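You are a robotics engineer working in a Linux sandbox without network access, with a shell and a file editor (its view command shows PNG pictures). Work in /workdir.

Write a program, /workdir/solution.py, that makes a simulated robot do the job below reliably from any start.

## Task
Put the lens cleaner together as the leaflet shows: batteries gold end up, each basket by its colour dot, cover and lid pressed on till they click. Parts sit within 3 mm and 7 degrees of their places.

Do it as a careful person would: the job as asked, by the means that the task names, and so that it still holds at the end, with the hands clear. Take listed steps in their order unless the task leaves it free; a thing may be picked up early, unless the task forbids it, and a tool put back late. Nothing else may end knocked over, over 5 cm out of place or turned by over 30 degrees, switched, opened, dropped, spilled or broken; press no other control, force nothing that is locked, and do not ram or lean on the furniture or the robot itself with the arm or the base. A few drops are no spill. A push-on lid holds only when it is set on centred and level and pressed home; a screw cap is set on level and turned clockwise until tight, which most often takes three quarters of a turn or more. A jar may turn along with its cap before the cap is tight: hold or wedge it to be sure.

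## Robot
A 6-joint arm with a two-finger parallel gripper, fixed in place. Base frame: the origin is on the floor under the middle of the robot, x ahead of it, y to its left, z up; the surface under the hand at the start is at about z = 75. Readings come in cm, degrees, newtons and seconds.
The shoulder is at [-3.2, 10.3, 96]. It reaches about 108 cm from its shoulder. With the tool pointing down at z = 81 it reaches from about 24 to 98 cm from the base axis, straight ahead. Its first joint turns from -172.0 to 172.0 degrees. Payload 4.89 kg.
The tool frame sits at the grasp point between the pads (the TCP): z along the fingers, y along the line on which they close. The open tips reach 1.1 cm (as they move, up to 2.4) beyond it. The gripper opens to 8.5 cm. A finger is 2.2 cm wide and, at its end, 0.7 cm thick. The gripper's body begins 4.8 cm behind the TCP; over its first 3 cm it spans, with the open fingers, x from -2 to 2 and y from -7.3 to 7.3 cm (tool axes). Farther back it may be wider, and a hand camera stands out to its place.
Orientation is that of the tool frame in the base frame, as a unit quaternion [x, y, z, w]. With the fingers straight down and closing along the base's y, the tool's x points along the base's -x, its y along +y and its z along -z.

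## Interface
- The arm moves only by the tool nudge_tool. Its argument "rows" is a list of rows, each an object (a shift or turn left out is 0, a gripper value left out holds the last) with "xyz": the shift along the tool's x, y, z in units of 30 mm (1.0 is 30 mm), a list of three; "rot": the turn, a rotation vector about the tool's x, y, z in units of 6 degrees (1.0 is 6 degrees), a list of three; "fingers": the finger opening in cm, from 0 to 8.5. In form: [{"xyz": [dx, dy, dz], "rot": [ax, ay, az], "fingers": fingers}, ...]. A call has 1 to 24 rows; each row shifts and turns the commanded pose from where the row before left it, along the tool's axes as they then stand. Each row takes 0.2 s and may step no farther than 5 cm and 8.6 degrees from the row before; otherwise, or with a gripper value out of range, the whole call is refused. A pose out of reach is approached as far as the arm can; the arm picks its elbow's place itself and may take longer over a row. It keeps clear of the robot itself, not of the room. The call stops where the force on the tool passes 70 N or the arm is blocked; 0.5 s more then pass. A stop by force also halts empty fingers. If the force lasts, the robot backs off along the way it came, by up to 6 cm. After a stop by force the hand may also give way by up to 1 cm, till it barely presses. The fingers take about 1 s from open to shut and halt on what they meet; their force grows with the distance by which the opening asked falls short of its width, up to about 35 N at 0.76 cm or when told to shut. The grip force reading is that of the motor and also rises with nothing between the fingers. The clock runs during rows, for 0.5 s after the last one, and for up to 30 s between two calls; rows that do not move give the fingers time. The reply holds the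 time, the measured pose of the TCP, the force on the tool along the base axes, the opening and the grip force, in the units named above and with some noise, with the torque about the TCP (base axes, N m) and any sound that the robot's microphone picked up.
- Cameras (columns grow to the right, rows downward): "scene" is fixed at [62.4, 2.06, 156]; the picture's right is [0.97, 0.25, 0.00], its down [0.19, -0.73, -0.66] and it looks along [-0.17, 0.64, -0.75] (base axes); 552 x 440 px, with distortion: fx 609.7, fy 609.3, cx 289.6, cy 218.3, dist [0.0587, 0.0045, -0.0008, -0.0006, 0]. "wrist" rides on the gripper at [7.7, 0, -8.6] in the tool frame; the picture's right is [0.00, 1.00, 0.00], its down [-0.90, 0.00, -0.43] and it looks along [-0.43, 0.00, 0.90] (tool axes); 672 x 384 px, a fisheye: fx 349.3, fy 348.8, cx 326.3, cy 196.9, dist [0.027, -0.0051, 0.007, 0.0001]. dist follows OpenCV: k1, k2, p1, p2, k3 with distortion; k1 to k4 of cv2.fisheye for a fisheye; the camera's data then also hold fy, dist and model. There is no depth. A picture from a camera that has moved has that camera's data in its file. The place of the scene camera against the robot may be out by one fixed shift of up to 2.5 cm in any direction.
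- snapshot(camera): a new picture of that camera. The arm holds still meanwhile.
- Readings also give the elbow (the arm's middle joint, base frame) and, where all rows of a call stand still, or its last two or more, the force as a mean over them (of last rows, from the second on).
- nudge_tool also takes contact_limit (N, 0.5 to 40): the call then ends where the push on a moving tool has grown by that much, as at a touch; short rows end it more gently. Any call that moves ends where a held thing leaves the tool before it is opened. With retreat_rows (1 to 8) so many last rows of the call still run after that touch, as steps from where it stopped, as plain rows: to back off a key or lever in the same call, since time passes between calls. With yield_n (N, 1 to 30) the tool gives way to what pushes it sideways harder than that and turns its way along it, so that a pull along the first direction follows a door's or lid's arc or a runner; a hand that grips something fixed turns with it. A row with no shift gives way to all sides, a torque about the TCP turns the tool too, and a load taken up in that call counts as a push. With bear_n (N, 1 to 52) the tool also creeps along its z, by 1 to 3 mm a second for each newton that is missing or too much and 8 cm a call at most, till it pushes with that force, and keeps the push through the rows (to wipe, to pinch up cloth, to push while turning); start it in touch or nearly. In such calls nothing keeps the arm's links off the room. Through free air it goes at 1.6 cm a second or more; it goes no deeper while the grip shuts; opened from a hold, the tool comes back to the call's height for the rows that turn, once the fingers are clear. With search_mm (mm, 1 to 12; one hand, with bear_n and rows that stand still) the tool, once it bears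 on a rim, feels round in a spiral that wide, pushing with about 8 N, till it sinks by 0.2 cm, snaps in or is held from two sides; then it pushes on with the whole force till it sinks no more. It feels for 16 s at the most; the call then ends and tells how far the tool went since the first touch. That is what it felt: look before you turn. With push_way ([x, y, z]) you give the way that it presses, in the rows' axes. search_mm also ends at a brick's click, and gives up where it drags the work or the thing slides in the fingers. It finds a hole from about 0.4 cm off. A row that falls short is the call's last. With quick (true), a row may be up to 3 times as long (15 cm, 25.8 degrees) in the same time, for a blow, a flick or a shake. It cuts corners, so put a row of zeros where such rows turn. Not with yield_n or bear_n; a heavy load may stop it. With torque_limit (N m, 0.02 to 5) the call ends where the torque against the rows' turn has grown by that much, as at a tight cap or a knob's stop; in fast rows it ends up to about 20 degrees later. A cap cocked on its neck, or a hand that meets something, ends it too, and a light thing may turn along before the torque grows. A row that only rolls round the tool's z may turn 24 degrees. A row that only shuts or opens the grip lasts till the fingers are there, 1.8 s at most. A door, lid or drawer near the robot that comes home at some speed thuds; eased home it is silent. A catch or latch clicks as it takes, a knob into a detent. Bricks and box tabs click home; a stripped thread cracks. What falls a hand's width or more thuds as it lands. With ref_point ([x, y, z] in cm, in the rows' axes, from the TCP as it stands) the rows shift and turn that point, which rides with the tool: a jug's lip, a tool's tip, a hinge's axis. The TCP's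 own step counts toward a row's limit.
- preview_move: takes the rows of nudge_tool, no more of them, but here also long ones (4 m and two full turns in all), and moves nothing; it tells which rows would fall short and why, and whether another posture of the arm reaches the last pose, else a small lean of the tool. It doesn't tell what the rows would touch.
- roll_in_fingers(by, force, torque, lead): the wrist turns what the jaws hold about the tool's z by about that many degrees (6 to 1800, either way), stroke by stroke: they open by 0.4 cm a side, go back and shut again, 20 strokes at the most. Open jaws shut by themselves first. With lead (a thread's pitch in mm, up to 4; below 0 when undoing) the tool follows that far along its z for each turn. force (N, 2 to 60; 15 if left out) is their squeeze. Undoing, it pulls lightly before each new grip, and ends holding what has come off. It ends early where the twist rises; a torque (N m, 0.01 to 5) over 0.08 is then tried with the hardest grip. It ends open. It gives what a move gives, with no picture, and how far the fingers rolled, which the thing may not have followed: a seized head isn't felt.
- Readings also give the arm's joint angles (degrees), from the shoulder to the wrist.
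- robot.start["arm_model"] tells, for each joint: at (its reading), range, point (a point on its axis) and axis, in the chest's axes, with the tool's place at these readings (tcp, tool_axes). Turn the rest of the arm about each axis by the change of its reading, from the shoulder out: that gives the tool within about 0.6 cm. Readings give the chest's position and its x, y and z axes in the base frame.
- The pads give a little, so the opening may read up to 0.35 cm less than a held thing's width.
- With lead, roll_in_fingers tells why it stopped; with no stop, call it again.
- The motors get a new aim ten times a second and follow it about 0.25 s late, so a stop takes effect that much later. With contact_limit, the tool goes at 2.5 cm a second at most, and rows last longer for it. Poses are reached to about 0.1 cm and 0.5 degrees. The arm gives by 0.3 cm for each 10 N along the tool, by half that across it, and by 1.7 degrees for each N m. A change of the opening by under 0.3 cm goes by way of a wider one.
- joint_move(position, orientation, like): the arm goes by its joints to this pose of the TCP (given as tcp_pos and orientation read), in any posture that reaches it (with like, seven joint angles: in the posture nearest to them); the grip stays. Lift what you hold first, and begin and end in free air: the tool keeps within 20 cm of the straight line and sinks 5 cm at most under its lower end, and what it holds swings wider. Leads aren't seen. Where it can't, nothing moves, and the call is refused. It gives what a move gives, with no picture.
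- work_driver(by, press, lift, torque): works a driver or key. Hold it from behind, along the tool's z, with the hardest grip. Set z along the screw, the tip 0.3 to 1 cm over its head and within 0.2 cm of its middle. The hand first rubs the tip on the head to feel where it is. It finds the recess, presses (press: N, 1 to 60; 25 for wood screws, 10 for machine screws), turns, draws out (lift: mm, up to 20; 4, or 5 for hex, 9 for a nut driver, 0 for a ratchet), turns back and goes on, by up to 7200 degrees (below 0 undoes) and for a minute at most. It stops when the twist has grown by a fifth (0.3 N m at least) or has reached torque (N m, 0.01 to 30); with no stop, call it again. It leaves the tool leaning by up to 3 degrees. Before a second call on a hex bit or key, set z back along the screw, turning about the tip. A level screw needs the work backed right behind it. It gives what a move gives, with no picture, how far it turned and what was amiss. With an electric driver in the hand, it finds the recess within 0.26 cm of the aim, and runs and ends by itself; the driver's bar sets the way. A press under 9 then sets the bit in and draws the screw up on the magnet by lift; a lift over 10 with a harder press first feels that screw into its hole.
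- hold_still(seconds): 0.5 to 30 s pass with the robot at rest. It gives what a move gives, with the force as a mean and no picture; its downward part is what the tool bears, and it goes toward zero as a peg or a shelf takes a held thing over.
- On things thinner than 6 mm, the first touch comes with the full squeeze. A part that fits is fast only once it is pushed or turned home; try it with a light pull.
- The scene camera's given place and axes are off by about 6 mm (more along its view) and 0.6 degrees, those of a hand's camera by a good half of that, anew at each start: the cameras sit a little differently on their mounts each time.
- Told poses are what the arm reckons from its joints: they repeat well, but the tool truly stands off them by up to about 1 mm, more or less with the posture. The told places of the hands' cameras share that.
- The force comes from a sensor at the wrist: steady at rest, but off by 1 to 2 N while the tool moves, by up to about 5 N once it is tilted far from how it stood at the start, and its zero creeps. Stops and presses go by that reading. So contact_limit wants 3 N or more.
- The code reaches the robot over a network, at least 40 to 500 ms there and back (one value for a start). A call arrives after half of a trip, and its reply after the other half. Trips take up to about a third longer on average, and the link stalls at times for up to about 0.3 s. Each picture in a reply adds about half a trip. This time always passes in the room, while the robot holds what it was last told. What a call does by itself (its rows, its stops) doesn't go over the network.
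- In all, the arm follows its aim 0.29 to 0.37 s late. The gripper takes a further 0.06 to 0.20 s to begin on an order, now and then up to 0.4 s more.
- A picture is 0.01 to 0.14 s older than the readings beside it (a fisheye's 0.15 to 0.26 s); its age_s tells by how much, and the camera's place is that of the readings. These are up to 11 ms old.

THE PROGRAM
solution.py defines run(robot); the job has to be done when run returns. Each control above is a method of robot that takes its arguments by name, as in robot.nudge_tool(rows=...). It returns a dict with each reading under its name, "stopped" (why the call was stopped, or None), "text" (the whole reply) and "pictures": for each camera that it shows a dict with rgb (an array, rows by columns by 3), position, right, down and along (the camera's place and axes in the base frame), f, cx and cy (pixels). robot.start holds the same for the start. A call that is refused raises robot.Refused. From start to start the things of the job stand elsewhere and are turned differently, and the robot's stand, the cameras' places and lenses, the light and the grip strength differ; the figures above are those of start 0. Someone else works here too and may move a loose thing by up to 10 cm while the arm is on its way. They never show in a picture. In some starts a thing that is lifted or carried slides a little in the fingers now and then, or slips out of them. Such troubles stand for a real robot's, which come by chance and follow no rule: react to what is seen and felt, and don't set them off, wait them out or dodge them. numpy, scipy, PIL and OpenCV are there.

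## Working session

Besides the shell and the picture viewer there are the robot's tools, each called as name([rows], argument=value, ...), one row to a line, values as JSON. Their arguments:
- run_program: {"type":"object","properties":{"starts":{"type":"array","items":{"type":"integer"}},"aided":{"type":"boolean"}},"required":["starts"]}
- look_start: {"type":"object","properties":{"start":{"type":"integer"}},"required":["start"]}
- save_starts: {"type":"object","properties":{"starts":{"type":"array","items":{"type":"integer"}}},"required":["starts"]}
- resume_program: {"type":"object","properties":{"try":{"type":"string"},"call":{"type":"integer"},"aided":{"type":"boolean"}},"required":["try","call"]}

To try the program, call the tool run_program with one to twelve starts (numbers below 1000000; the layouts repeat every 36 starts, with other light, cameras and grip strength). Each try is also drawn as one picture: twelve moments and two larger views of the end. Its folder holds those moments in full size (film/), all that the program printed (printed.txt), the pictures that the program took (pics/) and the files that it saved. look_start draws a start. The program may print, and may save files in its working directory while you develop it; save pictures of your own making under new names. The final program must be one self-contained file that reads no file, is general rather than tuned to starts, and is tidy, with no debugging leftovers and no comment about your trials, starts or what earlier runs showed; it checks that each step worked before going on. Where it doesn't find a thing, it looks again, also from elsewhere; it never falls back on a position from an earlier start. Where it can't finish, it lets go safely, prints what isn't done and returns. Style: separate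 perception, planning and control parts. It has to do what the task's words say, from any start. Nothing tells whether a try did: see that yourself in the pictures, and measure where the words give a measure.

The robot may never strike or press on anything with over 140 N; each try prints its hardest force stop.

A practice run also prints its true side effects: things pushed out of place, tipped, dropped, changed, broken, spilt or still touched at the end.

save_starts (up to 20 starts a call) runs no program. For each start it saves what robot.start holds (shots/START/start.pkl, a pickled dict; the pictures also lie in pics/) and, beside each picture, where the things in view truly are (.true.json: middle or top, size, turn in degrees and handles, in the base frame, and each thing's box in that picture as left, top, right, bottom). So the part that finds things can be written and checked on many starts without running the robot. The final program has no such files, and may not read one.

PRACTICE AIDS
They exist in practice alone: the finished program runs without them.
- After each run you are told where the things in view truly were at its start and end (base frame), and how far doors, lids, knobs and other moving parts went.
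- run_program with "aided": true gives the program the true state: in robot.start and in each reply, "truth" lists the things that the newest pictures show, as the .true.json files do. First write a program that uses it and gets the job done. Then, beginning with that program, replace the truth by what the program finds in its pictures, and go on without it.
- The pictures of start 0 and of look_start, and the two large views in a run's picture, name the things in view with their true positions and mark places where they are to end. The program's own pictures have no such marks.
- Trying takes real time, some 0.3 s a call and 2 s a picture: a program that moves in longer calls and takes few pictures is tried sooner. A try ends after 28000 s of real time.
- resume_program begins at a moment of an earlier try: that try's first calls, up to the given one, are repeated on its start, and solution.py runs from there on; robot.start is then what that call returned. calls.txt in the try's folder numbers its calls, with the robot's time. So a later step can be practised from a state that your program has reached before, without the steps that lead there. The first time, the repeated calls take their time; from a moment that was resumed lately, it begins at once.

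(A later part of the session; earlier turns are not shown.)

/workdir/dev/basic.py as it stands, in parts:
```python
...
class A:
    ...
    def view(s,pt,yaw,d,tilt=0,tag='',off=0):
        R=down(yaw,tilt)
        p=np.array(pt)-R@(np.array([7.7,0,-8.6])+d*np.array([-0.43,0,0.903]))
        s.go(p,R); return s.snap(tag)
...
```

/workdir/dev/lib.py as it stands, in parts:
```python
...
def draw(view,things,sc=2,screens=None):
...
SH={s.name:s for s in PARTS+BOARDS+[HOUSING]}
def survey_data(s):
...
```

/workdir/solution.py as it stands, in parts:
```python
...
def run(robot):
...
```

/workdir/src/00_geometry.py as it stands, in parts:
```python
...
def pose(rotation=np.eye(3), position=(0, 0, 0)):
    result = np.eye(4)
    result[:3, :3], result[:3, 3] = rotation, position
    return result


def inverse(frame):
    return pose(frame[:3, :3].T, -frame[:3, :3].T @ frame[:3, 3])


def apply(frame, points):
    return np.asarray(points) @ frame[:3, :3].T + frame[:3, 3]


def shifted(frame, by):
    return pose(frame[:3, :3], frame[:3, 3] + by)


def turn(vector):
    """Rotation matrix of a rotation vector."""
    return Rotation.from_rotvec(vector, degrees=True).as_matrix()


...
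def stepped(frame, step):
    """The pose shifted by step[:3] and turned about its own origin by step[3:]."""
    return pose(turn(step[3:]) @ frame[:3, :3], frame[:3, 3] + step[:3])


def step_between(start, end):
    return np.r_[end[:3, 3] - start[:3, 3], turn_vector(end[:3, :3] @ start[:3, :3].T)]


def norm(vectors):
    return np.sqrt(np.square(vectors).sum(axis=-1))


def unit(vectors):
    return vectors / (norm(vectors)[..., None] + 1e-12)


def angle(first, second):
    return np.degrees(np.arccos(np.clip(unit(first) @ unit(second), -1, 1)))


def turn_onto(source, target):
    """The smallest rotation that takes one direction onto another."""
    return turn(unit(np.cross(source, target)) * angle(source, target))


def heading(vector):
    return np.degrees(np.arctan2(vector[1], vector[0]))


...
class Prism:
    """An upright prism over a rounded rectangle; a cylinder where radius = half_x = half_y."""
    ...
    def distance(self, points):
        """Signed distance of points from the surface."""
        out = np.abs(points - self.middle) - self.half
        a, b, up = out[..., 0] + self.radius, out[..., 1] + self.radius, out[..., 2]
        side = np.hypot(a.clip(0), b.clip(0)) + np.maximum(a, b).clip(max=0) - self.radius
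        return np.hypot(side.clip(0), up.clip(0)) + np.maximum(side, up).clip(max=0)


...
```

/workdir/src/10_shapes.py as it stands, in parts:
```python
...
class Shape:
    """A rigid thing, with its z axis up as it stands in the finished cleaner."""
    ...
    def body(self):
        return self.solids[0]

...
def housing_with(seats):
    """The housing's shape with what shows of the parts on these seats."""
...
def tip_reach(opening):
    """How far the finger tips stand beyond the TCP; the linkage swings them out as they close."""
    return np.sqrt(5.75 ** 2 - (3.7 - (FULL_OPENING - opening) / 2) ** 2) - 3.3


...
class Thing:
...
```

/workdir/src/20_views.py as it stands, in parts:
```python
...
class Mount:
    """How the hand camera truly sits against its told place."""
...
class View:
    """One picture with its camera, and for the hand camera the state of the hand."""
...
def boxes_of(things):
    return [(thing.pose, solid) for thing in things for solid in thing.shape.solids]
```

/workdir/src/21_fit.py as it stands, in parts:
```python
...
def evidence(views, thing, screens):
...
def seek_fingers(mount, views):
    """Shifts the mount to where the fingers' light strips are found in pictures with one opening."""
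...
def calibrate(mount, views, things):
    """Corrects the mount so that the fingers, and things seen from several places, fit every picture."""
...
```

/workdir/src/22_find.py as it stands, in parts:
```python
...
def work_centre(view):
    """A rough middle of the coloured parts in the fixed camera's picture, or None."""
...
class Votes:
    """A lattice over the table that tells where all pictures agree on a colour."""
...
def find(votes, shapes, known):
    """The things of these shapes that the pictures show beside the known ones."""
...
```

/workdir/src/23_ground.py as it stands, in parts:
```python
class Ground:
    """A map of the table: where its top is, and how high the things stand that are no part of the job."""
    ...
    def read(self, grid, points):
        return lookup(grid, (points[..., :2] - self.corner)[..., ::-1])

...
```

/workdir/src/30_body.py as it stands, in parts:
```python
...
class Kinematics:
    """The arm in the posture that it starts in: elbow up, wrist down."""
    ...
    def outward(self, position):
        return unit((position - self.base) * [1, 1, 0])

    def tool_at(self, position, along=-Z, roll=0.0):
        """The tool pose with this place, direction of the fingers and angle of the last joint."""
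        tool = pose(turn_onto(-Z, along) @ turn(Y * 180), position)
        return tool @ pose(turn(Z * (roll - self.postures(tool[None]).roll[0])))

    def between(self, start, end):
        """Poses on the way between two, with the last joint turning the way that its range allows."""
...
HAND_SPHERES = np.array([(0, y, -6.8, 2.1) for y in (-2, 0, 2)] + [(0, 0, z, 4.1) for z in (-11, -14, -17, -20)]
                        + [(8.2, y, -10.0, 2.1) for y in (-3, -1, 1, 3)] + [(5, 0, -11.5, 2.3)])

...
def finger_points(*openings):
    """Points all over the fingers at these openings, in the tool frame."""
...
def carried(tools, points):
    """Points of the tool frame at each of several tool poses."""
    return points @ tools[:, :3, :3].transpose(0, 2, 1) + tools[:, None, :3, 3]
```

View /workdir/dev/a.png

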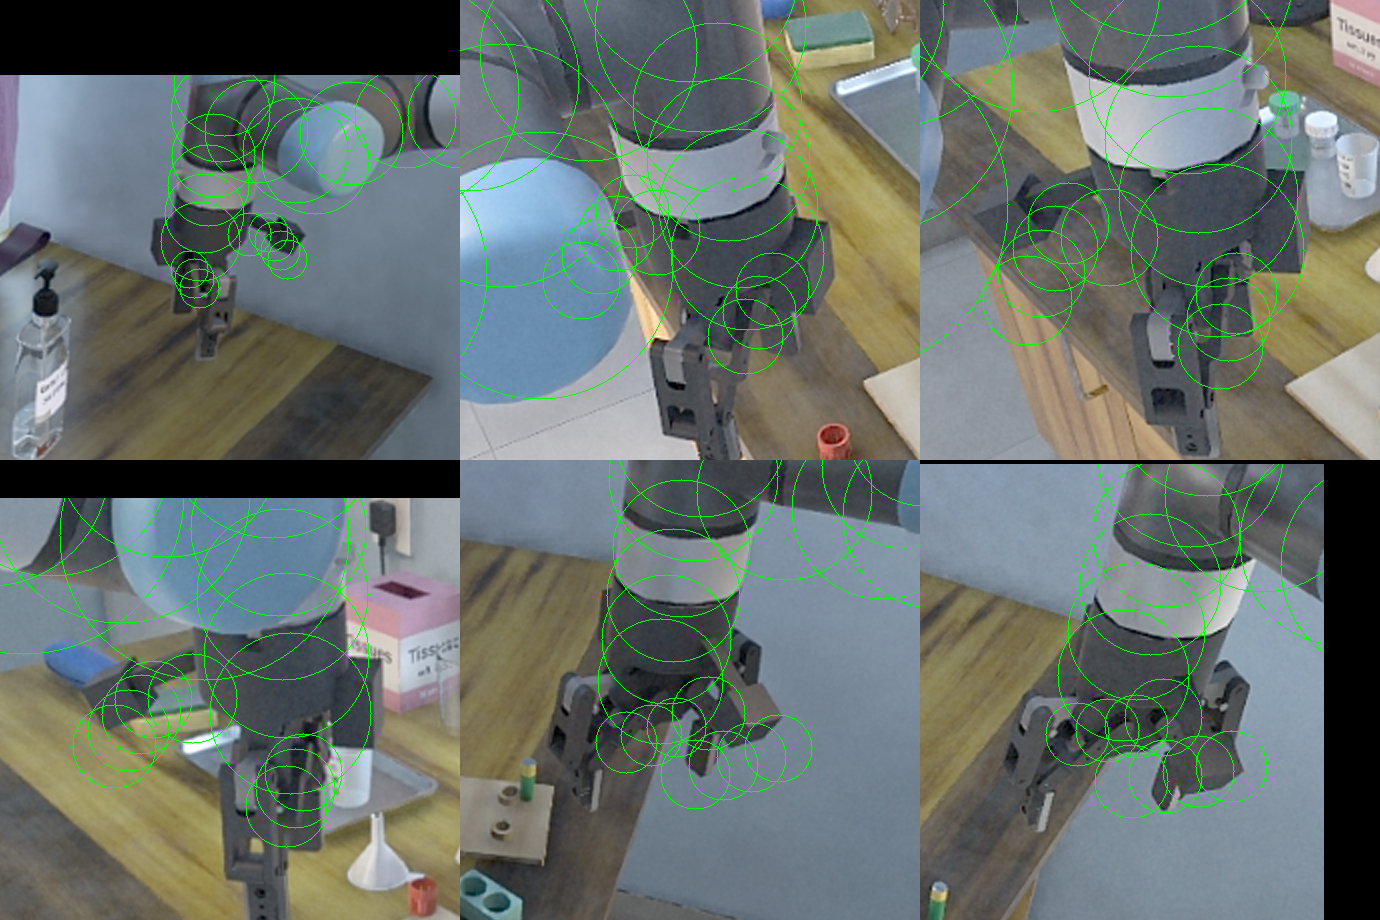

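```bash
cd /workdir; python - <<'E'
p='src/30_body.py';s=open(p).read()
s=s.replace("[(8.2, y, -10.0, 2.1) for y in (-3, -1, 1, 3)] + [(5, 0, -11.5, 2.3)])","[(8.2, y, -10.0, 2.4) for y in (-1, 1)] + [(5, 0, -11.5, 2.3), (-4, 0, -9.5, 2.2)])")
open(p,'w').write(s)
E
cat > src/24_scene.py <<'E'
# =============================================================================
# Perception: keeping track of the scene
# =============================================================================

RESTING = (0.5, 0.5, 0.03, 0.15, 0.15, 5)   # how far a known thing may seem to have moved in one picture


def levelled(thing):
    """The thing set square on its face, where it is that to within what pictures can tell."""
    up = thing.pose[:3, np.abs(thing.pose[2, :3]).argmax()]
    if thing.shape.is_round and abs(thing.pose[2, 2]) < 0.7:
        return thing
    up = up * np.sign(up[2])
    rotation = turn_onto(up, Z) if angle(up, Z) < 4.5 else np.eye(3)
    return Thing(thing.shape, pose(rotation @ thing.pose[:3, :3], thing.position))


def slack_along(axes, shifts, turns):
    """A prior's spread, given along three axes."""
    return np.kron(np.eye(2), axes) * np.r_[shifts, turns]


class Scene:
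    """What is known of the things on the table."""

    def __init__(self):
        self.mount = Mount()
        self.housing, self.ground = None, None
        self.filled = []   # seats that have their part, which then counts as a piece of the housing
        self.loose, self.boards = [], []

    @property
    def things(self):
        return [self.housing] * bool(self.housing) + self.loose + self.boards

    def screens(self, but=None):
        return boxes_of([thing for thing in self.things if thing is not but and thing.shape not in BOARDS])

    def seat_pose(self, seat):
        return self.housing.pose @ pose(position=seat.place)

    def fill(self, seat):
        self.filled.append(seat)
        self.housing.shape = housing_with(self.filled)

    @property
    def missing(self):
        """The shapes of the parts whose place is not known."""
        shapes = list(PARTS)
        for known in self.filled + self.loose:
            shapes.remove(known.shape)
        return shapes

    def survey(self, views, centre):
        """Finds everything anew in pictures from several places."""
        first = self.ground is None
        if first:
            seek_fingers(self.mount, views)
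            calibrate(self.mount, views, [])
        votes = Votes(views, centre, 50)
        found = find(votes, [housing_with(self.filled)], [])
        if first:
            calibrate(self.mount, views, found)
        self.housing, self.loose = next(iter(found), None), []
        self.loose = find(votes, sorted(self.missing, key=lambda shape: -shape.body.half_x), found)
        self.boards = find(votes, BOARDS[::-1], found + self.loose)
        if first:
            calibrate(self.mount, views, found + self.loose)
        for thing in self.things:
            thing.pose = levelled(thing).pose
        if self.housing:
            self.ground = Ground(views, centre, self.things)

    def confirm(self, view, thing, also=()):
        """Refines a known thing's pose from one picture; False if it is no longer there."""
        screens = self.screens(but=thing) + boxes_of(also)
        fitted = fit([view], thing, screens, RESTING, NEAR)
        proof = evidence([view], fitted, screens)
        trace("confirm", view, [fitted], step_between(thing.pose, fitted.pose), proof)
        if proof.convincing:
            thing.pose = fitted.pose
        return proof.convincing

    def gripped(self, view, part):
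        """A part that the fingers have just shut on, in the tool frame; None if it is not between them."""
        closing = view.tool[:3, 1]
        if part.shape.is_round:
            rotation = turn_onto(part.pose[:3, 2], part.pose[:3, 2] - (part.pose[:3, 2] @ closing) * closing)
        else:
            facing = part.pose[:3, np.abs(closing @ part.pose[:3, :3]).argmax()]
            rotation = turn_onto(facing * np.sign(facing @ closing), closing)
        centred = part.position - ((part.position - view.tool[:3, 3]) @ closing) * closing
        level = unit(np.cross(closing, Z))
        slack = slack_along(np.column_stack([level, closing, np.cross(level, closing)]), (0.2, 0.1, 0.015), (0.3, 0.3, 1))
        fitted = fit([view], Thing(part.shape, pose(rotation @ part.pose[:3, :3], centred)), [], slack, NEAR)
        proof = evidence([view], fitted, [])
        trace("gripped", view, [fitted], np.kron(np.eye(2), view.tool[:3, :3].T) @ step_between(pose(rotation @ part.pose[:3, :3], centred), fitted.pose), proof)
        return Thing(part.shape, inverse(view.tool) @ fitted.pose) if proof.convincing else None

    def still_held(self, view, held):
        """The held part as it now sits in the fingers; None if it is gone."""
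        before = Thing(held.shape, view.tool @ held.pose)
        options = [fit([view], before, [], slack_along(view.tool[:3, :3], shifts, turns), passes)
                   for shifts, turns, passes in (((0.003, 0.003, 0.003), (0.05, 0.05, 0.05), FINE),
                                                 ((0.01, 0.03, 0.5), (1, 1, 1), COARSE),
                                                 ((0.3, 0.03, 0.3), (1, 15, 1), COARSE))]
        proofs = [evidence([view], option, []) for option in options]
        best = np.argmax([proof.score - handicap for proof, handicap in zip(proofs, (0, 0.06, 0.11))])
        trace("held%d" % best, view, [options[best]], step_between(held.pose, inverse(view.tool) @ options[best].pose), proofs[best])
        return Thing(held.shape, inverse(view.tool) @ options[best].pose) if proofs[best].convincing else None

    def is_seated(self, view, seat):
        """Whether a picture shows the part on its seat."""
        housing = fit([view], Thing(housing_with(self.filled + [seat]), self.housing.pose), [], RESTING, NEAR)
        shown = Thing(Shape(seat.shape.name, seat.shape.colour, housing.shape.solids[-1:]), housing.pose)
        fitted = fit([view], shown, boxes_of([housing])[1:-1], (0.003, 0.003, 0.5, 0.01, 0.01, 0.1), COARSE)
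        proof = evidence([view], fitted, boxes_of([housing])[1:-1])
        trace("seated", view, [housing], step_between(shown.pose, fitted.pose), proof)
        return True


E
cat > src/31_plan.py <<'E'
# =============================================================================
# Planning: grasps, transfers and routes
# =============================================================================

PAD_GIVE = 0.2        # a gripped part's width reads this much less
HOVER = 4.5           # how far back from a grasp the hand looks at the part
RELEASE = 0.9         # how much wider than the part the fingers open to let it go
TRAVEL_HEIGHT = 7.5   # over the table, for the lowest point of the hand and its load


@dataclass
class Grasp:
    tool: np.ndarray   # the tool's pose in the part's frame
    width: float
    cost: float = 0.0


@dataclass
class Reach:
    """One end of a transfer: the poses of tool and part, and how wide the fingers open there."""
    cost: float = np.inf
    tool: np.ndarray = None
    part: np.ndarray = None
    opening: float = None


@dataclass
class Transfer:
    """Taking a part to a seat, or, with no seat, to a place from which it is better taken anew."""
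    cost: float = np.inf
    part: Thing = None
    grasp: Grasp = None
    pick: Reach = None
    put: Reach = None
    seat: Seat = None


def cheapest(options, default):
    return min(options, key=lambda option: option.cost, default=default)


def shortfall(value, enough, least):
    """A cost that is 0 from enough up, 1 at least, and endless below that."""
    return np.where(value < least, np.inf, np.square(((enough - value) / (enough - least)).clip(0)))


@lru_cache(maxsize=None)
def grasps(shape):
    """Ways to take a shape from each face: square or slanted, deep or shallow. The surest come first."""
    if shape.is_round:
        faces, slants, insets = [np.eye(3), turn(X * 180)], (8, 16, 25, 35, 45, 55, 65, 78, 90), (0.7, 0.3, -0.1)
    else:
        faces = [turn(tip) @ turn(Z * spin) for tip in (X * 0, X * 90, X * 180, X * -90, Y * 90, Y * -90) for spin in (0, 90)]
        slants, insets = (8, 16, 25, 35, 45, 55, 65), (0.7,)
    found = []
    for face, slant, inset, depth in itertools.product(faces, np.r_[0, slants, np.negative(slants)], insets, (0.95, 1.3, 1.8, 2.4, 3.0)):
        half, rotation = np.abs(face.T) @ shape.body.half, turn(Y * (180 - slant))
        grip = Z * (half[2] - depth + np.abs(rotation[2]) @ (1.1, 0, inset))
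        on_pad = (np.outer(np.arange(-half[2], half[2], 0.02), Z) - grip) @ rotation
        touching = 0.02 * np.sum((np.abs(on_pad[:, 0]) < 1.1) & (on_pad[:, 2] < inset))
        cost = 4 * shortfall(touching + 0.3 * (not shape.is_round), 1.55, 0.6) + 0.3 * abs(slant) / 45 + 0.5 * (0.7 - inset)
        if cost < np.inf and depth < 2 * half[2] + 0.3:
            tcp = grip + rotation[:, 2] * (inset - tip_reach(2 * half[1] - PAD_GIVE))
            found.append(Grasp(pose(face, shape.body.middle) @ pose(rotation, tcp), round(2 * half[1], 2), cost + 0.1 * depth))
    return sorted(found, key=lambda grasp: grasp.cost)


def alike(shape, frame):
    """The poses in which a shape looks just as it does in this one."""
    spins = (0, 180)
    if shape.is_round:
        spins = np.arange(0, 360, 15) + (heading(frame[2]) if abs(frame[2, 2]) < 0.997 else 0)
    return frame @ np.array([pose(turn(Z * spin)) for spin in spins])


def spheres_of(held):
    """The spheres of the hand, with the points of what it holds."""
    if held is None:
        return HAND_SPHERES
    return np.vstack([HAND_SPHERES, np.pad(apply(held.pose, held.shape.hull), ((0, 0), (0, 1)))])


class Planner:
    REGRASP_COST = 3.5

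    def __init__(self, kinematics, scene):
        self.kinematics, self.scene = kinematics, scene

    def gaps(self, points, radii, ignore):
        """For each row of spheres, the least gap to the table and to the known things."""
        gaps = points[..., 2] - TABLE_Z - radii
        radii = np.broadcast_to(radii, gaps.shape)
        low = gaps < 9
        near, spare, least = points[low], radii[low], gaps[low]
        for thing in self.scene.things:
            if thing is not ignore:
                close = norm(near - thing.position) < norm(thing.shape.body.half) + spare + 3
                least[close] = np.minimum(least[close], thing.distance(near[close]) - spare[close])
        gaps[low] = least
        return gaps.min(axis=1)

    def clutter_cost(self, points, radii):
        if self.scene.ground is None:
            return 0.0
        return np.square((3 - (self.scene.ground.distance(points) - radii).min(axis=1)).clip(0))

    def body_cost(self, tools, ignore=None, held=None):
        """The cost of nearing the end of the arm's reach, or of bringing arm, hand or load near anything."""
        postures, spheres = self.kinematics.postures(tools), spheres_of(held)
        points = np.hstack([carried(tools, spheres[:, :3]), postures.links])
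        radii = np.r_[spheres[:, 3], np.full(postures.links.shape[1], self.kinematics.LINK_RADIUS)]
        return (2 * shortfall(postures.stretch, 2.5, 0.5) + shortfall(postures.swing, 0.7, 0.4)
                + shortfall(self.kinematics.roll_limit - np.abs(postures.roll), 25, 6)
                + 2 * shortfall(self.gaps(points, radii, ignore), 1.5, 0.2) + self.clutter_cost(points, radii))

    def finger_cost(self, tools, openings, ignore=None):
        points = carried(tools, finger_points(*np.round(openings, 1)))
        return 2.5 * shortfall(self.gaps(points, 0.0, ignore), 0.5, 0.1) + self.clutter_cost(points, -1.0)

    def reach(self, places, grasp, ignore, picking):
        """The best of several places of a part for the hand to be at with this grasp."""
        tools = places @ grasp.tool
        possible = (tools[:, 2, 2] < -0.3) & (np.abs(tools[:, 2, 1]) < 0.6)
        places, tools = places[possible], tools[possible]
        if not len(tools):
            return Reach()
        backed = tools @ pose(position=-HOVER * Z)
        costs = (3 * (1 + tools[:, 2, 2]) + 4 * np.square(tools[:, 2, 1])
                 + 0.8 * np.square(self.kinematics.postures(tools).roll / 120)
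                 + np.max([self.body_cost(at, ignore) for at in (tools, backed, pose(position=6 * Z) @ tools)], axis=0))
        places, tools, backed, costs = (values[costs < np.inf] for values in (places, tools, backed, costs))
        options = []
        for margin, risk in ([(2.0, 0.0), (1.2, 0.5), (0.7, 2.0)] if picking else [(RELEASE, 0.0)]) * bool(len(tools)):
            opening = min(grasp.width + margin, FULL_OPENING)
            totals = costs + risk + np.maximum(self.finger_cost(tools, (grasp.width, opening), ignore),
                                               self.finger_cost((tools + backed) / 2, (opening,), ignore))
            best = totals.argmin()
            options.append(Reach(totals[best], tools[best], places[best], opening))
        return cheapest(options, Reach())

    def reach_seat(self, seat, grasp, ignore=None):
        """The best way to bring a part to its seat, or to let it go a little above where that is allowed."""
        options = []
        for drop in np.arange(0, seat.drop + 0.01, 0.3):
            options.append(self.reach(alike(seat.shape, shifted(self.scene.seat_pose(seat), drop * Z)), grasp, ignore, False))
            options[-1].cost += 0.8 * drop
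        return cheapest(options, Reach())

    def transfer(self, part, put_with, seat=None, limit=np.inf):
        """The cheapest grasp for taking a part and putting it down as put_with(grasp) finds best."""
        best, places = Transfer(), alike(part.shape, part.pose)
        for grasp in grasps(part.shape):
            if grasp.cost >= min(best.cost, limit):
                break
            pick = self.reach(places, grasp, part, True)
            if grasp.cost + pick.cost < min(best.cost, limit):
                put = put_with(grasp)
                best = cheapest([best, Transfer(grasp.cost + pick.cost + put.cost, part, grasp, pick, put, seat)], None)
        return best

    def free_spots(self, near, ignore=None):
        """Up to three places on the bare table, with room round them and in easy reach."""
        ground = self.scene.ground
        room = np.min([thing.distance(ground.cells) + 2 * (thing.shape in BOARDS)
                       for thing in self.scene.things if thing is not ignore]
                      + [ground.distance(ground.cells + 2 * Z) - 5, ndimage.distance_transform_edt(ground.table) + 2], axis=0)
        costs = (4 * shortfall(room, 11, 6) + norm(ground.cells - near) / 40
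                 + np.square((np.abs(norm((ground.cells - self.kinematics.base)[..., :2]) - 68) / 12).clip(1)))
        spots = []
        while len(spots) < 3 and costs.min() < np.inf:
            spots.append(ground.cells.reshape(-1, 3)[costs.argmin()])
            costs[norm(ground.cells - spots[-1]) < 8] = np.inf
        return spots

    def rests(self, shape, faces, spots):
        """Poses of a shape resting at these spots, turned by one of these rotations and then any way round."""
        heights = [-(shape.hull @ face[2]).min() for face in faces]
        return np.reshape([pose(turn(Z * spin) @ face, spot + height * Z) for face, height in zip(faces, heights)
                           for spot in spots for spin in range(0, 360, 30)], (-1, 4, 4))

    def direct(self, part, seat, limit=np.inf):
        return self.transfer(part, lambda grasp: self.reach_seat(seat, grasp, part), seat, limit)

    def next_transfer(self, seats):
        """The best transfer toward filling one of these seats; its cost is endless if there is none."""
        pairs = [(part, seat) for seat in seats for part in self.scene.loose if part.shape is seat.shape]
        best = Transfer()
        for part, seat in pairs:
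            best = cheapest([best, self.direct(part, seat, best.cost)], None)
        for part, seat in dict(pairs).items():
            if best.cost > self.REGRASP_COST:
                best = cheapest([best, self.by_way_of_table(part, seat, best.cost)], None)
        return best

    def by_way_of_table(self, part, seat, limit):
        """The best transfer that stands a part up on a free spot, with the cost of going on from there."""
        spots = self.free_spots(part.position, part)
        places = self.rests(part.shape, [np.eye(3)], spots)
        onward = self.REGRASP_COST + min(grasp.cost + self.reach_seat(seat, grasp, part).cost for grasp in grasps(part.shape)[:150])
        best = self.transfer(part, lambda grasp: self.reach(places, grasp, part, False), None, limit - onward)
        best.cost += onward
        return best

    def route(self, start, end, openings, held=None):
        """Tool poses from start to end, up and over what stands between; None if no way is clear."""
        hand = np.vstack([spheres_of(held), np.pad(finger_points(round(min(openings), 1)), ((0, 0), (0, 1)))])

        def raised(tool, height, inward):
            lowest = (apply(tool, hand[:, :3])[:, 2] - hand[:, 3]).min()
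            return shifted(tool, max(0, TABLE_Z + height - lowest) * Z - inward * self.kinematics.outward(tool[:3, 3]))

        best_cost, best = np.inf, None
        detours = itertools.product(TRAVEL_HEIGHT + np.array([0, 3, 10, 22]), (0, 4, 15), (0, 4, 15))
        for height, first, last in [(0, 0, 0)] * bool(norm(end[:3, 3] - start[:3, 3]) < 3) + list(detours):
            cost = 0.08 * (height + first + last)
            if cost < best_cost:
                stops = [start, raised(start, height, min(first, 4)), raised(start, height, first),
                         raised(end, height, last), raised(end, height, min(last, 4)), end]
                tools = np.array([tool for here, there in zip(stops, stops[1:]) if np.abs(there - here).max() > 1e-6
                                  for tool in self.kinematics.between(here, there)] or [end])
                costs = self.body_cost(tools, held=held) + self.finger_cost(tools, openings)
                cost += 0.5 * costs[:-1].sum()
                if cost < best_cost:
                    best_cost, best = cost, list(tools)
        return best


E
cat > dev/t8.py <<'E'
from lib import *
for s in map(int,sys.argv[1:]):
    V,F,c,T=survey_data(s)
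    K=Kinematics(pickle.load(open(f'shots/{s}/start.pkl','rb')))
    sc=Scene();sc.housing=F[0];sc.loose=[levelled(t) for t in F if t.shape in PARTS];sc.boards=[t for t in F if t.shape in BOARDS];sc.ground=Ground(V,c,F)
    sc.housing.pose=levelled(F[0]).pose
    P=Planner(K,sc);print('==',s);t0=time.time()
    for step in STEPS:
        for _ in range(5):
            seats=[x for x in step if x not in sc.filled]
            if not seats: break
            t=P.next_transfer(seats)
            if t.cost==np.inf:
                print('  NONE',seats[0].shape.name);sc.loose.remove([p for p in sc.loose if p.shape is seats[0].shape][0]);sc.fill(seats[0]);continue
            f=lambda r:'%.1f t%.0f r%.0f'%(r.cost,angle(r.tool[:3,2],-Z),K.postures(r.tool[None]).roll[0])
            rt=P.route(shifted(t.pick.tool,3*Z),shifted(t.put.tool,4*Z),(t.grasp.width,),Thing(t.part.shape,inverse(t.grasp.tool)))
            if t.cost>3.5 or rt is None: print('  ',t.part.shape.colour,'seat' if t.seat else 'REST','%.1f g%.1f w%.1f'%(t.cost,t.grasp.cost,t.grasp.width),'| pick',f(t.pick),'| put',f(t.put),rt and len(rt))
            if t.seat: sc.loose.remove(t.part);sc.fill(t.seat)
            else: t.part.pose=t.put.part
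    print('   time %.0f'%(time.time()-t0))
E
python dev/t8.py 1 4 6 7 10 13 14 20 23 29 33 35
```

```text
== 1
   teal seat 4.3 g0.6 w4.1 | pick 2.2 t25 r-72 | put 1.4 t25 r51 29
   time 33
== 4
   blue seat 7.6 g1.0 w2.5 | pick 2.8 t26 r-116 | put 3.7 t65 r-55 29
   time 44
== 6
   green seat 48.6 g2.5 w1.4 | pick 41.5 t28 r-3 | put 4.6 t65 r92 33
   time 43
== 7
   mint seat 5.4 g0.5 w3.6 | pick 4.8 t0 r-3 | put 0.1 t0 r31 8
   blue seat 3.8 g1.8 w2.5 | pick 0.4 t12 r-50 | put 1.6 t25 r1 14
   time 33
== 10
   green seat 6.5 g2.5 w1.4 | pick 0.9 t24 r-17 | put 3.1 t65 r-27 18
   time 39
== 13
   time 39
== 14
   blue REST 14.2 g2.5 w2.5 | pick 3.7 t28 r-106 | put 2.8 t65 r18 31
   teal seat 4.6 g0.6 w4.1 | pick 2.8 t25 r-99 | put 1.3 t25 r8 27
   time 48
== 20
   time 39
== 23
   blue seat 7.8 g2.8 w2.5 | pick 1.0 t26 r-108 | put 4.0 t65 r-67 25
   time 41
== 29
   red seat 6.1 g2.8 w2.5 | pick 0.3 t25 r-4 | put 3.0 t65 r2 19
   time 39
== 33
   time 45
== 35
   time 44
```

```bash
cd /workdir; wc -l src/*.py; python - <<'E'
import cProfile,pstats,sys,os
sys.argv=['x','13'];sys.path.insert(0,'dev')
cProfile.run(open('dev/t8.py').read(),'/tmp/prof')
pstats.Stats('/tmp/prof').sort_stats('cumtime').print_stats(14)
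E
```

```text
  135 src/00_geometry.py
  183 src/10_shapes.py
  146 src/20_views.py
  219 src/21_fit.py
  142 src/22_find.py
   59 src/23_ground.py
  121 src/24_scene.py
   81 src/30_body.py
  227 src/31_plan.py
 1313 total
== 13
   time 39
Wed Dec 23 15:30:22 2026    /tmp/prof

         15478491 function calls (15462046 primitive calls) in 39.931 seconds

   Ordered by: cumulative time
   List reduced from 2387 to 14 due to restriction <14>

   ncalls  tottime  percall  cumtime  percall filename:lineno(function)
    419/1    0.005    0.000   39.941   39.941 {built-in method builtins.exec}
        7    0.000    0.000   39.225    5.604 /workdir/src/31_plan.py:184(next_transfer)
       11    0.000    0.000   39.225    3.566 /workdir/src/31_plan.py:181(direct)
       11    0.009    0.001   39.225    3.566 /workdir/src/31_plan.py:149(transfer)
     5975    0.188    0.000   38.515    0.006 /workdir/src/31_plan.py:120(reach)
    10129    0.071    0.000   29.728    0.003 /workdir/src/31_plan.py:116(finger_cost)
    20416    6.015    0.000   26.214    0.001 /workdir/src/31_plan.py:89(gaps)
      407    0.001    0.000   20.785    0.051 /workdir/src/31_plan.py:182(<lambda>)
      407    0.013    0.000   20.784    0.051 /workdir/src/31_plan.py:141(reach_seat)
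   136006    0.293    0.000   11.124    0.000 /workdir/src/10_shapes.py:179(distance)
   356282    1.332    0.000    9.015    0.000 /workdir/src/00_geometry.py:58(norm)
   245035    5.865    0.000    8.513    0.000 /workdir/src/00_geometry.py:124(distance)
   569068    7.898    0.000    7.898    0.000 {method 'reduce' of 'numpy.ufunc' objects}
   384134    0.132    0.000    7.732    0.000 {method 'sum' of 'numpy.ndarray' objects}
```

```bash
cd /workdir; python - <<'E'
p='src/00_geometry.py';s=open(p).read()
s=s.replace("return np.sqrt(np.square(vectors).sum(axis=-1))",'return np.sqrt(np.einsum("...i,...i", vectors, vectors))')
open(p,'w').write(s)
p='src/31_plan.py';s=open(p).read()
a=s.index("    def gaps(self");b=s.index("    def clutter_cost")
s=s[:a]+'''    def gaps(self, points, radii, ignore):
        """For each row of spheres, the least gap to the table and to the known things."""
        gaps = points[..., 2] - TABLE_Z - radii
        low = gaps < 8
        near, spare, least = points[low], np.broadcast_to(radii, gaps.shape)[low], gaps[low]
        for thing in self.scene.things:
            close = norm(near - thing.position) < norm(thing.shape.body.half) + spare + 2
            if thing is not ignore and close.any():
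                least[close] = np.minimum(least[close], thing.distance(near[close]) - spare[close])
        gaps[low] = least
        return gaps.min(axis=1)

'''+s[b:]
a=s.index("    def reach(self");b=s.index("    def free_spots")
s=s[:a]+'''    def reach(self, places, grasp, ignore, margins, limit=np.inf):
        """The best of several places of a part for the hand to be at with this grasp, if one costs under limit."""
        tools = places @ grasp.tool
        costs = (3 * (1 + tools[:, 2, 2]) + shortfall(-np.abs(tools[:, 2, 1]), 0, -0.6)
                 + shortfall(-tools[:, 2, 2], 0.5, 0.3) + 0.8 * np.square(self.kinematics.postures(tools).roll / 120))
        backed = tools @ pose(position=-HOVER * Z)
        for at in (tools, backed, pose(position=6 * Z) @ tools):
            costs[costs < limit] += self.body_cost(at[costs < limit], ignore)
        best = Reach()
        for margin, risk in margins:
            opening, totals = min(grasp.width + margin, FULL_OPENING), costs + risk
            for at, openings in ((tools, (grasp.width, opening)), ((tools + backed) / 2, (opening,))):
                totals[totals < limit] += self.finger_cost(at[totals < limit], openings, ignore)
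            if (totals < limit).any():
                limit, index = totals.min(), totals.argmin()
                best = Reach(limit, tools[index], places[index], opening)
        return best

    def reach_seat(self, seat, grasp, ignore=None, limit=np.inf):
        """The best way to bring a part to its seat, or to let it go a little above where that is allowed."""
        best = Reach()
        for drop in np.arange(0, seat.drop + 0.01, 0.3):
            places = alike(seat.shape, shifted(self.scene.seat_pose(seat), drop * Z))
            option = self.reach(places, grasp, ignore, LETTING_GO, min(limit, best.cost) - drop)
            best = cheapest([best, replace(option, cost=option.cost + drop)])
        return best

    def transfer(self, part, put_with, seat=None, limit=np.inf):
        """The cheapest grasp for taking a part and putting it down as put_with(grasp, limit) finds best."""
        best, places = Transfer(), alike(part.shape, part.pose)
        for grasp in itertools.takewhile(lambda grasp: grasp.cost < limit, grasps(part.shape)):
            pick = self.reach(places, grasp, part, TAKING, limit - grasp.cost)
            put = put_with(grasp, limit - grasp.cost - pick.cost) if pick.cost < np.inf else Reach()
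            if put.cost < np.inf:
                limit = grasp.cost + pick.cost + put.cost
                best = Transfer(limit, part, grasp, pick, put, seat)
        return best

'''+s[b:]
s=s.replace('''def cheapest(options, default):
    return min(options, key=lambda option: option.cost, default=default)''','''def cheapest(options):
    return min(options, key=lambda option: option.cost)''').replace("best.cost)], None)","best.cost)])")
s=s.replace("lambda grasp: self.reach_seat(seat, grasp, part), seat, limit)","lambda grasp, left: self.reach_seat(seat, grasp, part, left), seat, limit)")
s=s.replace("lambda grasp: self.reach(places, grasp, part, False), None, limit - onward)","lambda grasp, left: self.reach(places, grasp, part, LETTING_GO, left), None, limit - onward)")
s=s.replace('''        onward = self.REGRASP_COST + min(grasp.cost + self.reach_seat(seat, grasp, part).cost for grasp in grasps(part.shape)[:150])
''','''        onward = 20.0
        for grasp in itertools.takewhile(lambda grasp: grasp.cost < onward, grasps(part.shape)):
            onward = min(onward, grasp.cost + self.reach_seat(seat, grasp, part, onward - grasp.cost).cost)
        onward += self.REGRASP_COST
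''')
s=s.replace("RELEASE = 0.9         # how much wider than the part the fingers open to let it go\n","")
s=s.replace('''its load
''','''its load
TAKING = [(2.0, 0.0), (1.2, 0.5), (0.7, 2.0)]   # how much wider than a part the fingers may open, with the cost
LETTING_GO = [(0.9, 0.0)]
''',1)
open(p,'w').write(s)
E
python dev/t8.py 1 6 14 20 29
cat > src/40_arm.py <<'E'
# =============================================================================
# Control: the arm
# =============================================================================

class Setback(Exception):
    """A step did not go as planned."""


class Arm:
    """Moves the tool to poses in the base frame, and takes the hand camera's pictures."""
    ROW_SHIFT, ROW_TURN, MOST_ROWS = 3.0, 6.0, 24

    def __init__(self, robot, mount):
        self.robot, self.mount, self.reading = robot, mount, robot.start
        self.aim = self.tool   # the commanded pose, from which the next row goes on
        self.camera_seats = [inverse(self.tool) @ View(robot.start["pictures"]["wrist"]).told]

    @property
    def tool(self):
        return pose(Rotation.from_quat(self.reading["orientation"]).as_matrix(), self.reading["tcp_pos"])

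    @property
    def opening(self):
        return float(np.clip(self.reading["gripper_width"], 0, FULL_OPENING))

    def nudge(self, rows, **options):
        """Runs rows; False if they were cut short."""
        for first in range(0, len(rows), self.MOST_ROWS):
            self.reading = self.robot.nudge_tool(rows=rows[first:first + self.MOST_ROWS], **options)
            trace("nudge", None, None, {k: v for k, v in self.reading.items() if k not in ("truth", "pictures")}, options, self.aim, len(rows))
            if self.reading["stopped"]:
                self.aim = self.tool
                return False
        return True

    def rows_to(self, target, stride):
        step = step_between(self.aim, target)
        count = int(max(norm(step[:3]) / stride, norm(step[3:]) / 8)) + 1
        rows = []
        for _ in range(count):
            shift, rotation = step.reshape(2, 3) @ self.aim[:3, :3] / count
            rows.append({"xyz": (shift / self.ROW_SHIFT).tolist(), "rot": (rotation / self.ROW_TURN).tolist()})
            self.aim = stepped(self.aim, step / count)
        return rows

    def follow(self, tools, fingers=None, stride=4.5, **options):
        """Goes through these poses and comes to rest; False if stopped on the way."""
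        rows = [row for tool in tools for row in self.rows_to(tool, stride)] + [{}, {}]
        if fingers is not None:
            rows[min(2, len(rows) - 3)]["fingers"] = float(fingers)
            rows += [{}] * (9 - len(rows))
        return self.nudge(rows, **options)

    def shift(self, by, **options):
        return self.follow([shifted(self.aim, by)], **options)

    def correct(self, target, **options):
        """Moves by as much as the measured pose lies off the target."""
        return self.follow([stepped(self.aim, step_between(self.tool, target))], **options)

    def set_fingers(self, opening):
        self.nudge([{"fingers": float(np.clip(opening, 0, FULL_OPENING))}, {}, {}])

    def bear(self, force, rows, **options):
        """Pushes straight down with a force."""
        self.nudge([{}] * rows, bear_n=force, push_way=(-self.aim[2, :3]).tolist(), **options)
        self.aim = self.tool

    def look(self):
        view = View(self.robot.snapshot(camera="wrist")["pictures"]["wrist"], self.mount, opening=self.opening)
        if len(self.camera_seats) < 8:
            self.camera_seats.append(inverse(self.tool) @ view.told)
        seat = pose(Rotation.from_matrix(np.array(self.camera_seats)[:, :3, :3]).mean().as_matrix(), np.mean(self.camera_seats, axis=0)[:3, 3])
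        view.tool = view.told @ inverse(seat)
        trace("look", view, [], step_between(self.tool, view.tool))
        return view


E
cat > src/41_task.py <<'E'
# =============================================================================
# Control: the job
# =============================================================================

class Assembler:
    TOUCH = 6.0   # N

    def __init__(self, robot):
        self.robot, self.scene = robot, Scene()
        self.arm = Arm(robot, self.scene.mount)
        self.kinematics = Kinematics(robot.start)
        self.planner = Planner(self.kinematics, self.scene)
        self.centre = None
        self.held = None   # the part in the fingers, in the tool frame

    def travel(self, target, fingers=None):
        openings = (self.arm.opening,) if fingers is None else (self.arm.opening, fingers)
        route = self.planner.route(self.arm.aim, target, openings, self.held)
        if route is None:
            raise Setback("there is no clear way for the hand")
        if not self.arm.follow(route, fingers):
            raise Setback("the arm was stopped on its way")

    def survey(self):
        self.centre = work_centre(View(self.robot.start["pictures"]["scene"]))
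        middle = np.r_[self.centre, 0] - self.kinematics.base * [1, 1, 0]
        views = []
        for inward, aside, height in [(20, -24, 24), (20, -5, 24), (20, 14, 24), (0, 14, 30), (0, -5, 30), (0, -24, 30)]:
            outward = turn(Z * np.degrees(aside / norm(middle))) @ unit(middle)
            place = self.kinematics.base * [1, 1, 0] + min(norm(middle) - inward, 80) * outward + (TABLE_Z + height) * Z
            if not views:
                self.arm.shift(max(0, TABLE_Z + 31 - self.arm.aim[2, 3]) * Z)
            self.travel(self.kinematics.tool_at(place), FULL_OPENING)
            views.append(self.arm.look())
        self.scene.survey(views, self.centre)
        trace("survey", views[4], self.scene.things, [s.name for s in self.scene.missing])

    def pick(self, seats):
        plan = self.planner.next_transfer(seats)
        for _ in range(3):
            if plan.part is None:
                raise Setback("no grasp")
            self.travel(plan.pick.tool @ pose(position=-HOVER * Z), plan.pick.opening)
            if not self.scene.confirm(self.arm.look(), plan.part):
                raise Setback("moved")
            before, plan = plan, self.planner.next_transfer(seats)
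            if plan.part is before.part and norm(step_between(before.pick.tool, plan.pick.tool)[3:]) < 20:
                break
        trace("plan", None, None, plan.part.shape.name, bool(plan.seat), plan.cost, plan.grasp.width, angle(plan.pick.tool[:3, 2], -Z), angle(plan.put.tool[:3, 2], -Z))
        self.arm.follow([plan.pick.tool @ pose(position=-(HOVER - 1) * Z)], plan.pick.opening)
        if not self.arm.correct(plan.pick.tool, stride=0.5, contact_limit=self.TOUCH):
            raise Setback("touched")
        self.arm.set_fingers(0)
        self.held = self.scene.gripped(self.arm.look(), plan.part)
        self.scene.loose.remove(plan.part)
        self.arm.shift(3 * Z, stride=1.5)
        return plan

    def seat(self, seat, width):
        put = self.planner.reach_seat(seat, Grasp(inverse(self.held.pose), width))
        drop = put.part[2, 3] - self.scene.seat_pose(seat)[2, 3]
        in_housing = inverse(self.scene.housing.pose) @ shifted(put.part, -drop * Z)
        self.travel(shifted(put.tool, (seat.entry - drop + 1.5) * Z))
        for gap in (0.6, 0.3):
            view = self.arm.look()
            self.held = self.scene.still_held(view, self.held)
            if self.held is None:
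                raise Setback("lost")
            if not self.scene.confirm(view, self.scene.housing, [Thing(self.held.shape, view.tool @ self.held.pose)]):
                raise Setback("housing moved")
            home = self.scene.housing.pose @ in_housing @ inverse(self.held.pose) @ inverse(view.tool) @ self.arm.tool
            self.arm.correct(shifted(home, (seat.entry + gap) * Z))
            trace("aligned", None, None, step_between(home, self.arm.tool))
        self.arm.correct(shifted(home, (drop if drop > 0.1 else -0.3) * Z), stride=0.2, contact_limit=self.TOUCH)
        trace("lowered", None, None, step_between(home, self.arm.tool))
        if self.arm.tool[2, 3] - home[2, 3] > drop + 0.35:
            self.arm.bear(10, 6, search_mm=3)
            trace("searched", None, None, step_between(home, self.arm.tool))
        if seat.clicks:
            self.arm.bear(25, 8)
            trace("pressed", None, None, step_between(home, self.arm.tool))
        self.arm.set_fingers(put.opening)
        self.held = None
        self.arm.follow([self.arm.aim @ pose(position=-HOVER * Z)], stride=1.5)
        self.scene.is_seated(self.arm.look(), seat)
        self.scene.fill(seat)

    def run(self):
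        self.survey()
        for step in STEPS:
            while seats := [seat for seat in step if seat not in self.scene.filled]:
                plan = self.pick(seats)
                self.seat(plan.seat, plan.grasp.width)
        self.arm.shift(8 * Z)


def run(robot):
    Assembler(robot).run()
E
cat > dev/tail.py <<'E'


# ---- development only ----
import pickle as _pickle, traceback as _tb
_LOG, _PICS = [], []
def trace(tag, view, things, *data):
    index = None
    if view is not None:
        if not hasattr(view, "_index"):
            view._index = len(_PICS)
            _PICS.append(dict(png=cv2.imencode(".png", (view.rgb * 255).round().astype(np.uint8))[1], told=view.told, tool=view.tool, opening=view.opening, focal=view.focal, centre=view.centre, dist=view.distortion))
        index = (view._index, view.mount.correction.copy())
    data = [(round(float(d.score), 2), round(float(d.edges), 2), round(float(d.colour), 2), d.samples) if isinstance(d, Evidence) else d for d in data]
    _LOG.append((tag, index, [(t.shape.name, [tuple(getattr(p, k) for k in ("half_x", "half_y", "radius", "bottom", "top", "x", "y")) for p in t.shape.solids], t.pose.copy()) for t in things or []], data))
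_run = run
def run(robot):
    try:
        _run(robot)
    except Exception:
        print(_tb.format_exc()[-700:])
    finally:
        _pickle.dump((_LOG, _PICS), open("log.pkl", "wb"))
E
cat > dev/build.sh <<'E'
#!/bin/bash
# build.sh [final]
cd /workdir
if [ "$1" = final ]; then cat src/*.py | grep -v '^ *trace(' > solution.py; else cat src/*.py dev/tail.py $1 > solution.py; fi
python -c "import solution" && wc -l solution.py; rm -rf __pycache__
E
cat >> dev/lib.py <<'E'
def trace(*a): pass
def load(d):
    LOG,PICS=pickle.load(open(glob.glob(f'/workdir/runs/{d}/log.pkl')[0],'rb'))
    def view(ix):
        p=PICS[ix[0]];m=Mount();m.correction=ix[1].copy();T=p['told']
        return View(dict(rgb=cv2.imdecode(p['png'],1),right=T[:3,0],down=T[:3,1],along=T[:3,2],position=T[:3,3],f=p['focal'][0],fy=p['focal'][1],cx=p['centre'][0],cy=p['centre'][1],dist=p['dist'],model='fisheye'),m,p['tool'],p['opening'])
    things=lambda ts:[Thing(SH[n] if len(so)==len(SH[n].solids) and Prism(*so[0])==SH[n].body else replace(SH[n],solids=[Prism(*q) for q in so]),P) for n,so,P in ts]
    return LOG,view,things
def fmt(d):
    if isinstance(d,np.ndarray): return '['+' '.join('%.2f'%x if i<3 else '%.1f'%x for i,x in enumerate(d.ravel()))+']'
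    if isinstance(d,(float,np.floating)): return '%.2f'%d
    return str(d)
E
cat > dev/log.py <<'E'
# log.py run [first last] [-n] [tags=a,b]
from lib import *
LOG,view,things=load(sys.argv[1]);nums=[int(a) for a in sys.argv[2:] if a.isdigit()] or [0,9999]
tags=[a[5:].split(',') for a in sys.argv if a.startswith('tags=')]
for i,(tag,ix,ts,data) in enumerate(LOG):
    if not nums[0]<=i<=nums[1] or (tags and not any(tag.startswith(t) for t in tags[0])): continue
    if tag=='look' and not tags: continue
    if tag=='nudge':
        r,o,aim,n=data
        extra={k:v for k,v in r.items() if k not in ('stopped','text','time_s','tcp_pos','orientation','force','ft_torque','gripper_width','gripper_force','joint angles','elbow','chest position','chest axes','mean force') and not k.startswith('joints allow')}
        if '-n' in sys.argv or r['stopped'] or extra or 'bear_n' in o: print(i,' n',n,'t%.0f'%r['time_s'],fmt(np.array(r['tcp_pos'])),'F',r.get('mean force',r['force']),'w',r['gripper_width'],{k:v for k,v in o.items() if k!='push_way'} or '',(r['stopped'] or '')[:110],extra or '')
    else: print(i,tag,ts[0][0] if ts else '',*map(fmt,data))
E
cat > dev/show.py <<'E'
# show.py run scale idx...   -> dev/a.png
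from lib import *
LOG,view,things=load(sys.argv[1]);ims=[];sc=float(sys.argv[2])
for i in map(int,sys.argv[3:]):
    tag,ix,ts,data=LOG[i];im=draw(view(ix),things(ts))
    if sc>=1.5: im=im[:700,300:1010]
    im=cv2.resize(im,None,fx=sc/2,fy=sc/2,interpolation=cv2.INTER_AREA);cv2.putText(im,f'{i} {tag}',(3,14),0,.5,(0,255,255));ims.append(im)
c=2 if sc!=1.5 else 3
while len(ims)>1 and len(ims)%c: ims.append(ims[0]*0)
cv2.imwrite('dev/a.png',np.vstack([np.hstack(ims[i:i+c]) for i in range(0,len(ims),c)]))
E
chmod +x dev/build.sh; dev/build.sh
```

```text
== 1
   teal seat 4.6 g0.6 w4.1 | pick 2.6 t25 r-72 | put 1.4 t25 r51 29
   time 14
== 6
   green seat 56.3 g2.5 w1.4 | pick 47.0 t28 r-3 | put 6.8 t65 r92 33
   time 17
== 14
   blue REST 14.4 g2.5 w2.5 | pick 3.6 t28 r-106 | put 3.0 t65 r18 31
   teal REST 5.0 g0.2 w6.9 | pick 0.0 t8 r-1 | put 0.2 t8 r-3 7
   time 21
== 20
   time 15
== 29
   red seat 6.4 g2.8 w2.5 | pick 0.3 t25 r-4 | put 3.4 t65 r2 19
   time 16
1511 solution.py
```

run_program(starts=[33], aided=true)

```text
start 33: the program ran to its end; ended at 250 s after 129 calls; force stops 0; side effects: none; picture: runs/007_start33/film.png
truly, at the start (base frame, cm): lens cleaner housing middle [50.3, 48.6, 77.0], turned -152.0 degrees; green battery middle [57.6, 57.7, 77.5], turned 18.0 degrees; green battery middle [66.2, 35.2, 78.3], turned -158.0 degrees; rinsing tank middle [31.7, 60.3, 76.2], turned -151.0 degrees; red lens basket middle [43.3, 69.0, 77.2], turned -34.0 degrees; blue lens basket middle [35.5, 55.2, 76.4], turned 120.0 degrees; battery cover middle [71.4, 56.9, 77.0], turned 146.0 degrees; tank lid middle [54.6, 69.4, 76.6], turned 38.0 degrees
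truly, at the end (base frame, cm): lens cleaner housing middle [50.0, 48.5, 77.0], turned -153.0 degrees; rinsing tank middle [51.8, 49.4, 78.2], turned -153.0 degrees; battery cover middle [46.6, 46.8, 79.4], turned -153.0 degrees; tank lid middle [51.8, 49.4, 79.7], turned 27.0 degrees; first lens cleaner parts board middle [47.4, 65.4, 75.4], turned -46.0 degrees; second lens cleaner parts board middle [68.3, 44.2, 75.9], turned -52.0 degrees; lens cleaner leaflet middle [71.5, 80.2, 88.3], turned -46.0 degrees; funnel middle [43.9, 83.4, 78.1], turned -5.0 degrees; lens solution bottle middle [88.7, 39.7, 85.6], turned -38.0 degrees; blue-capped travel bottle middle [90.8, 61.8, 79.0], turned -35.0 degrees
truly, parts that move: pump head slides from 0 (shut) to 13 (open) mm: -0 at the start, -0 to -0 on the way, -0 at the end; blue flip lid turns from 0 (shut) to 150 (open) degrees: -0 at the start, -0 to -0 on the way, -0 at the end; blue flip lid turns from 0 (shut) to 150 (open) degrees: -0 at the start, -0 to -0 on the way, -0 at the end; blue flip lid turns from 0 (shut) to 150 (open) degrees: -0 at the start, -0 to -0 on the way, -0 at the end; middle desk drawer slides from 0 (shut) to 390 (open) mm: 0 at the start, 0 to 0 on the way, 0 at the end; pink flip lid turns from 0 (shut) to 150 (open) degrees: -0 at the start, -0 to -0 on the way, -0 at the end
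```

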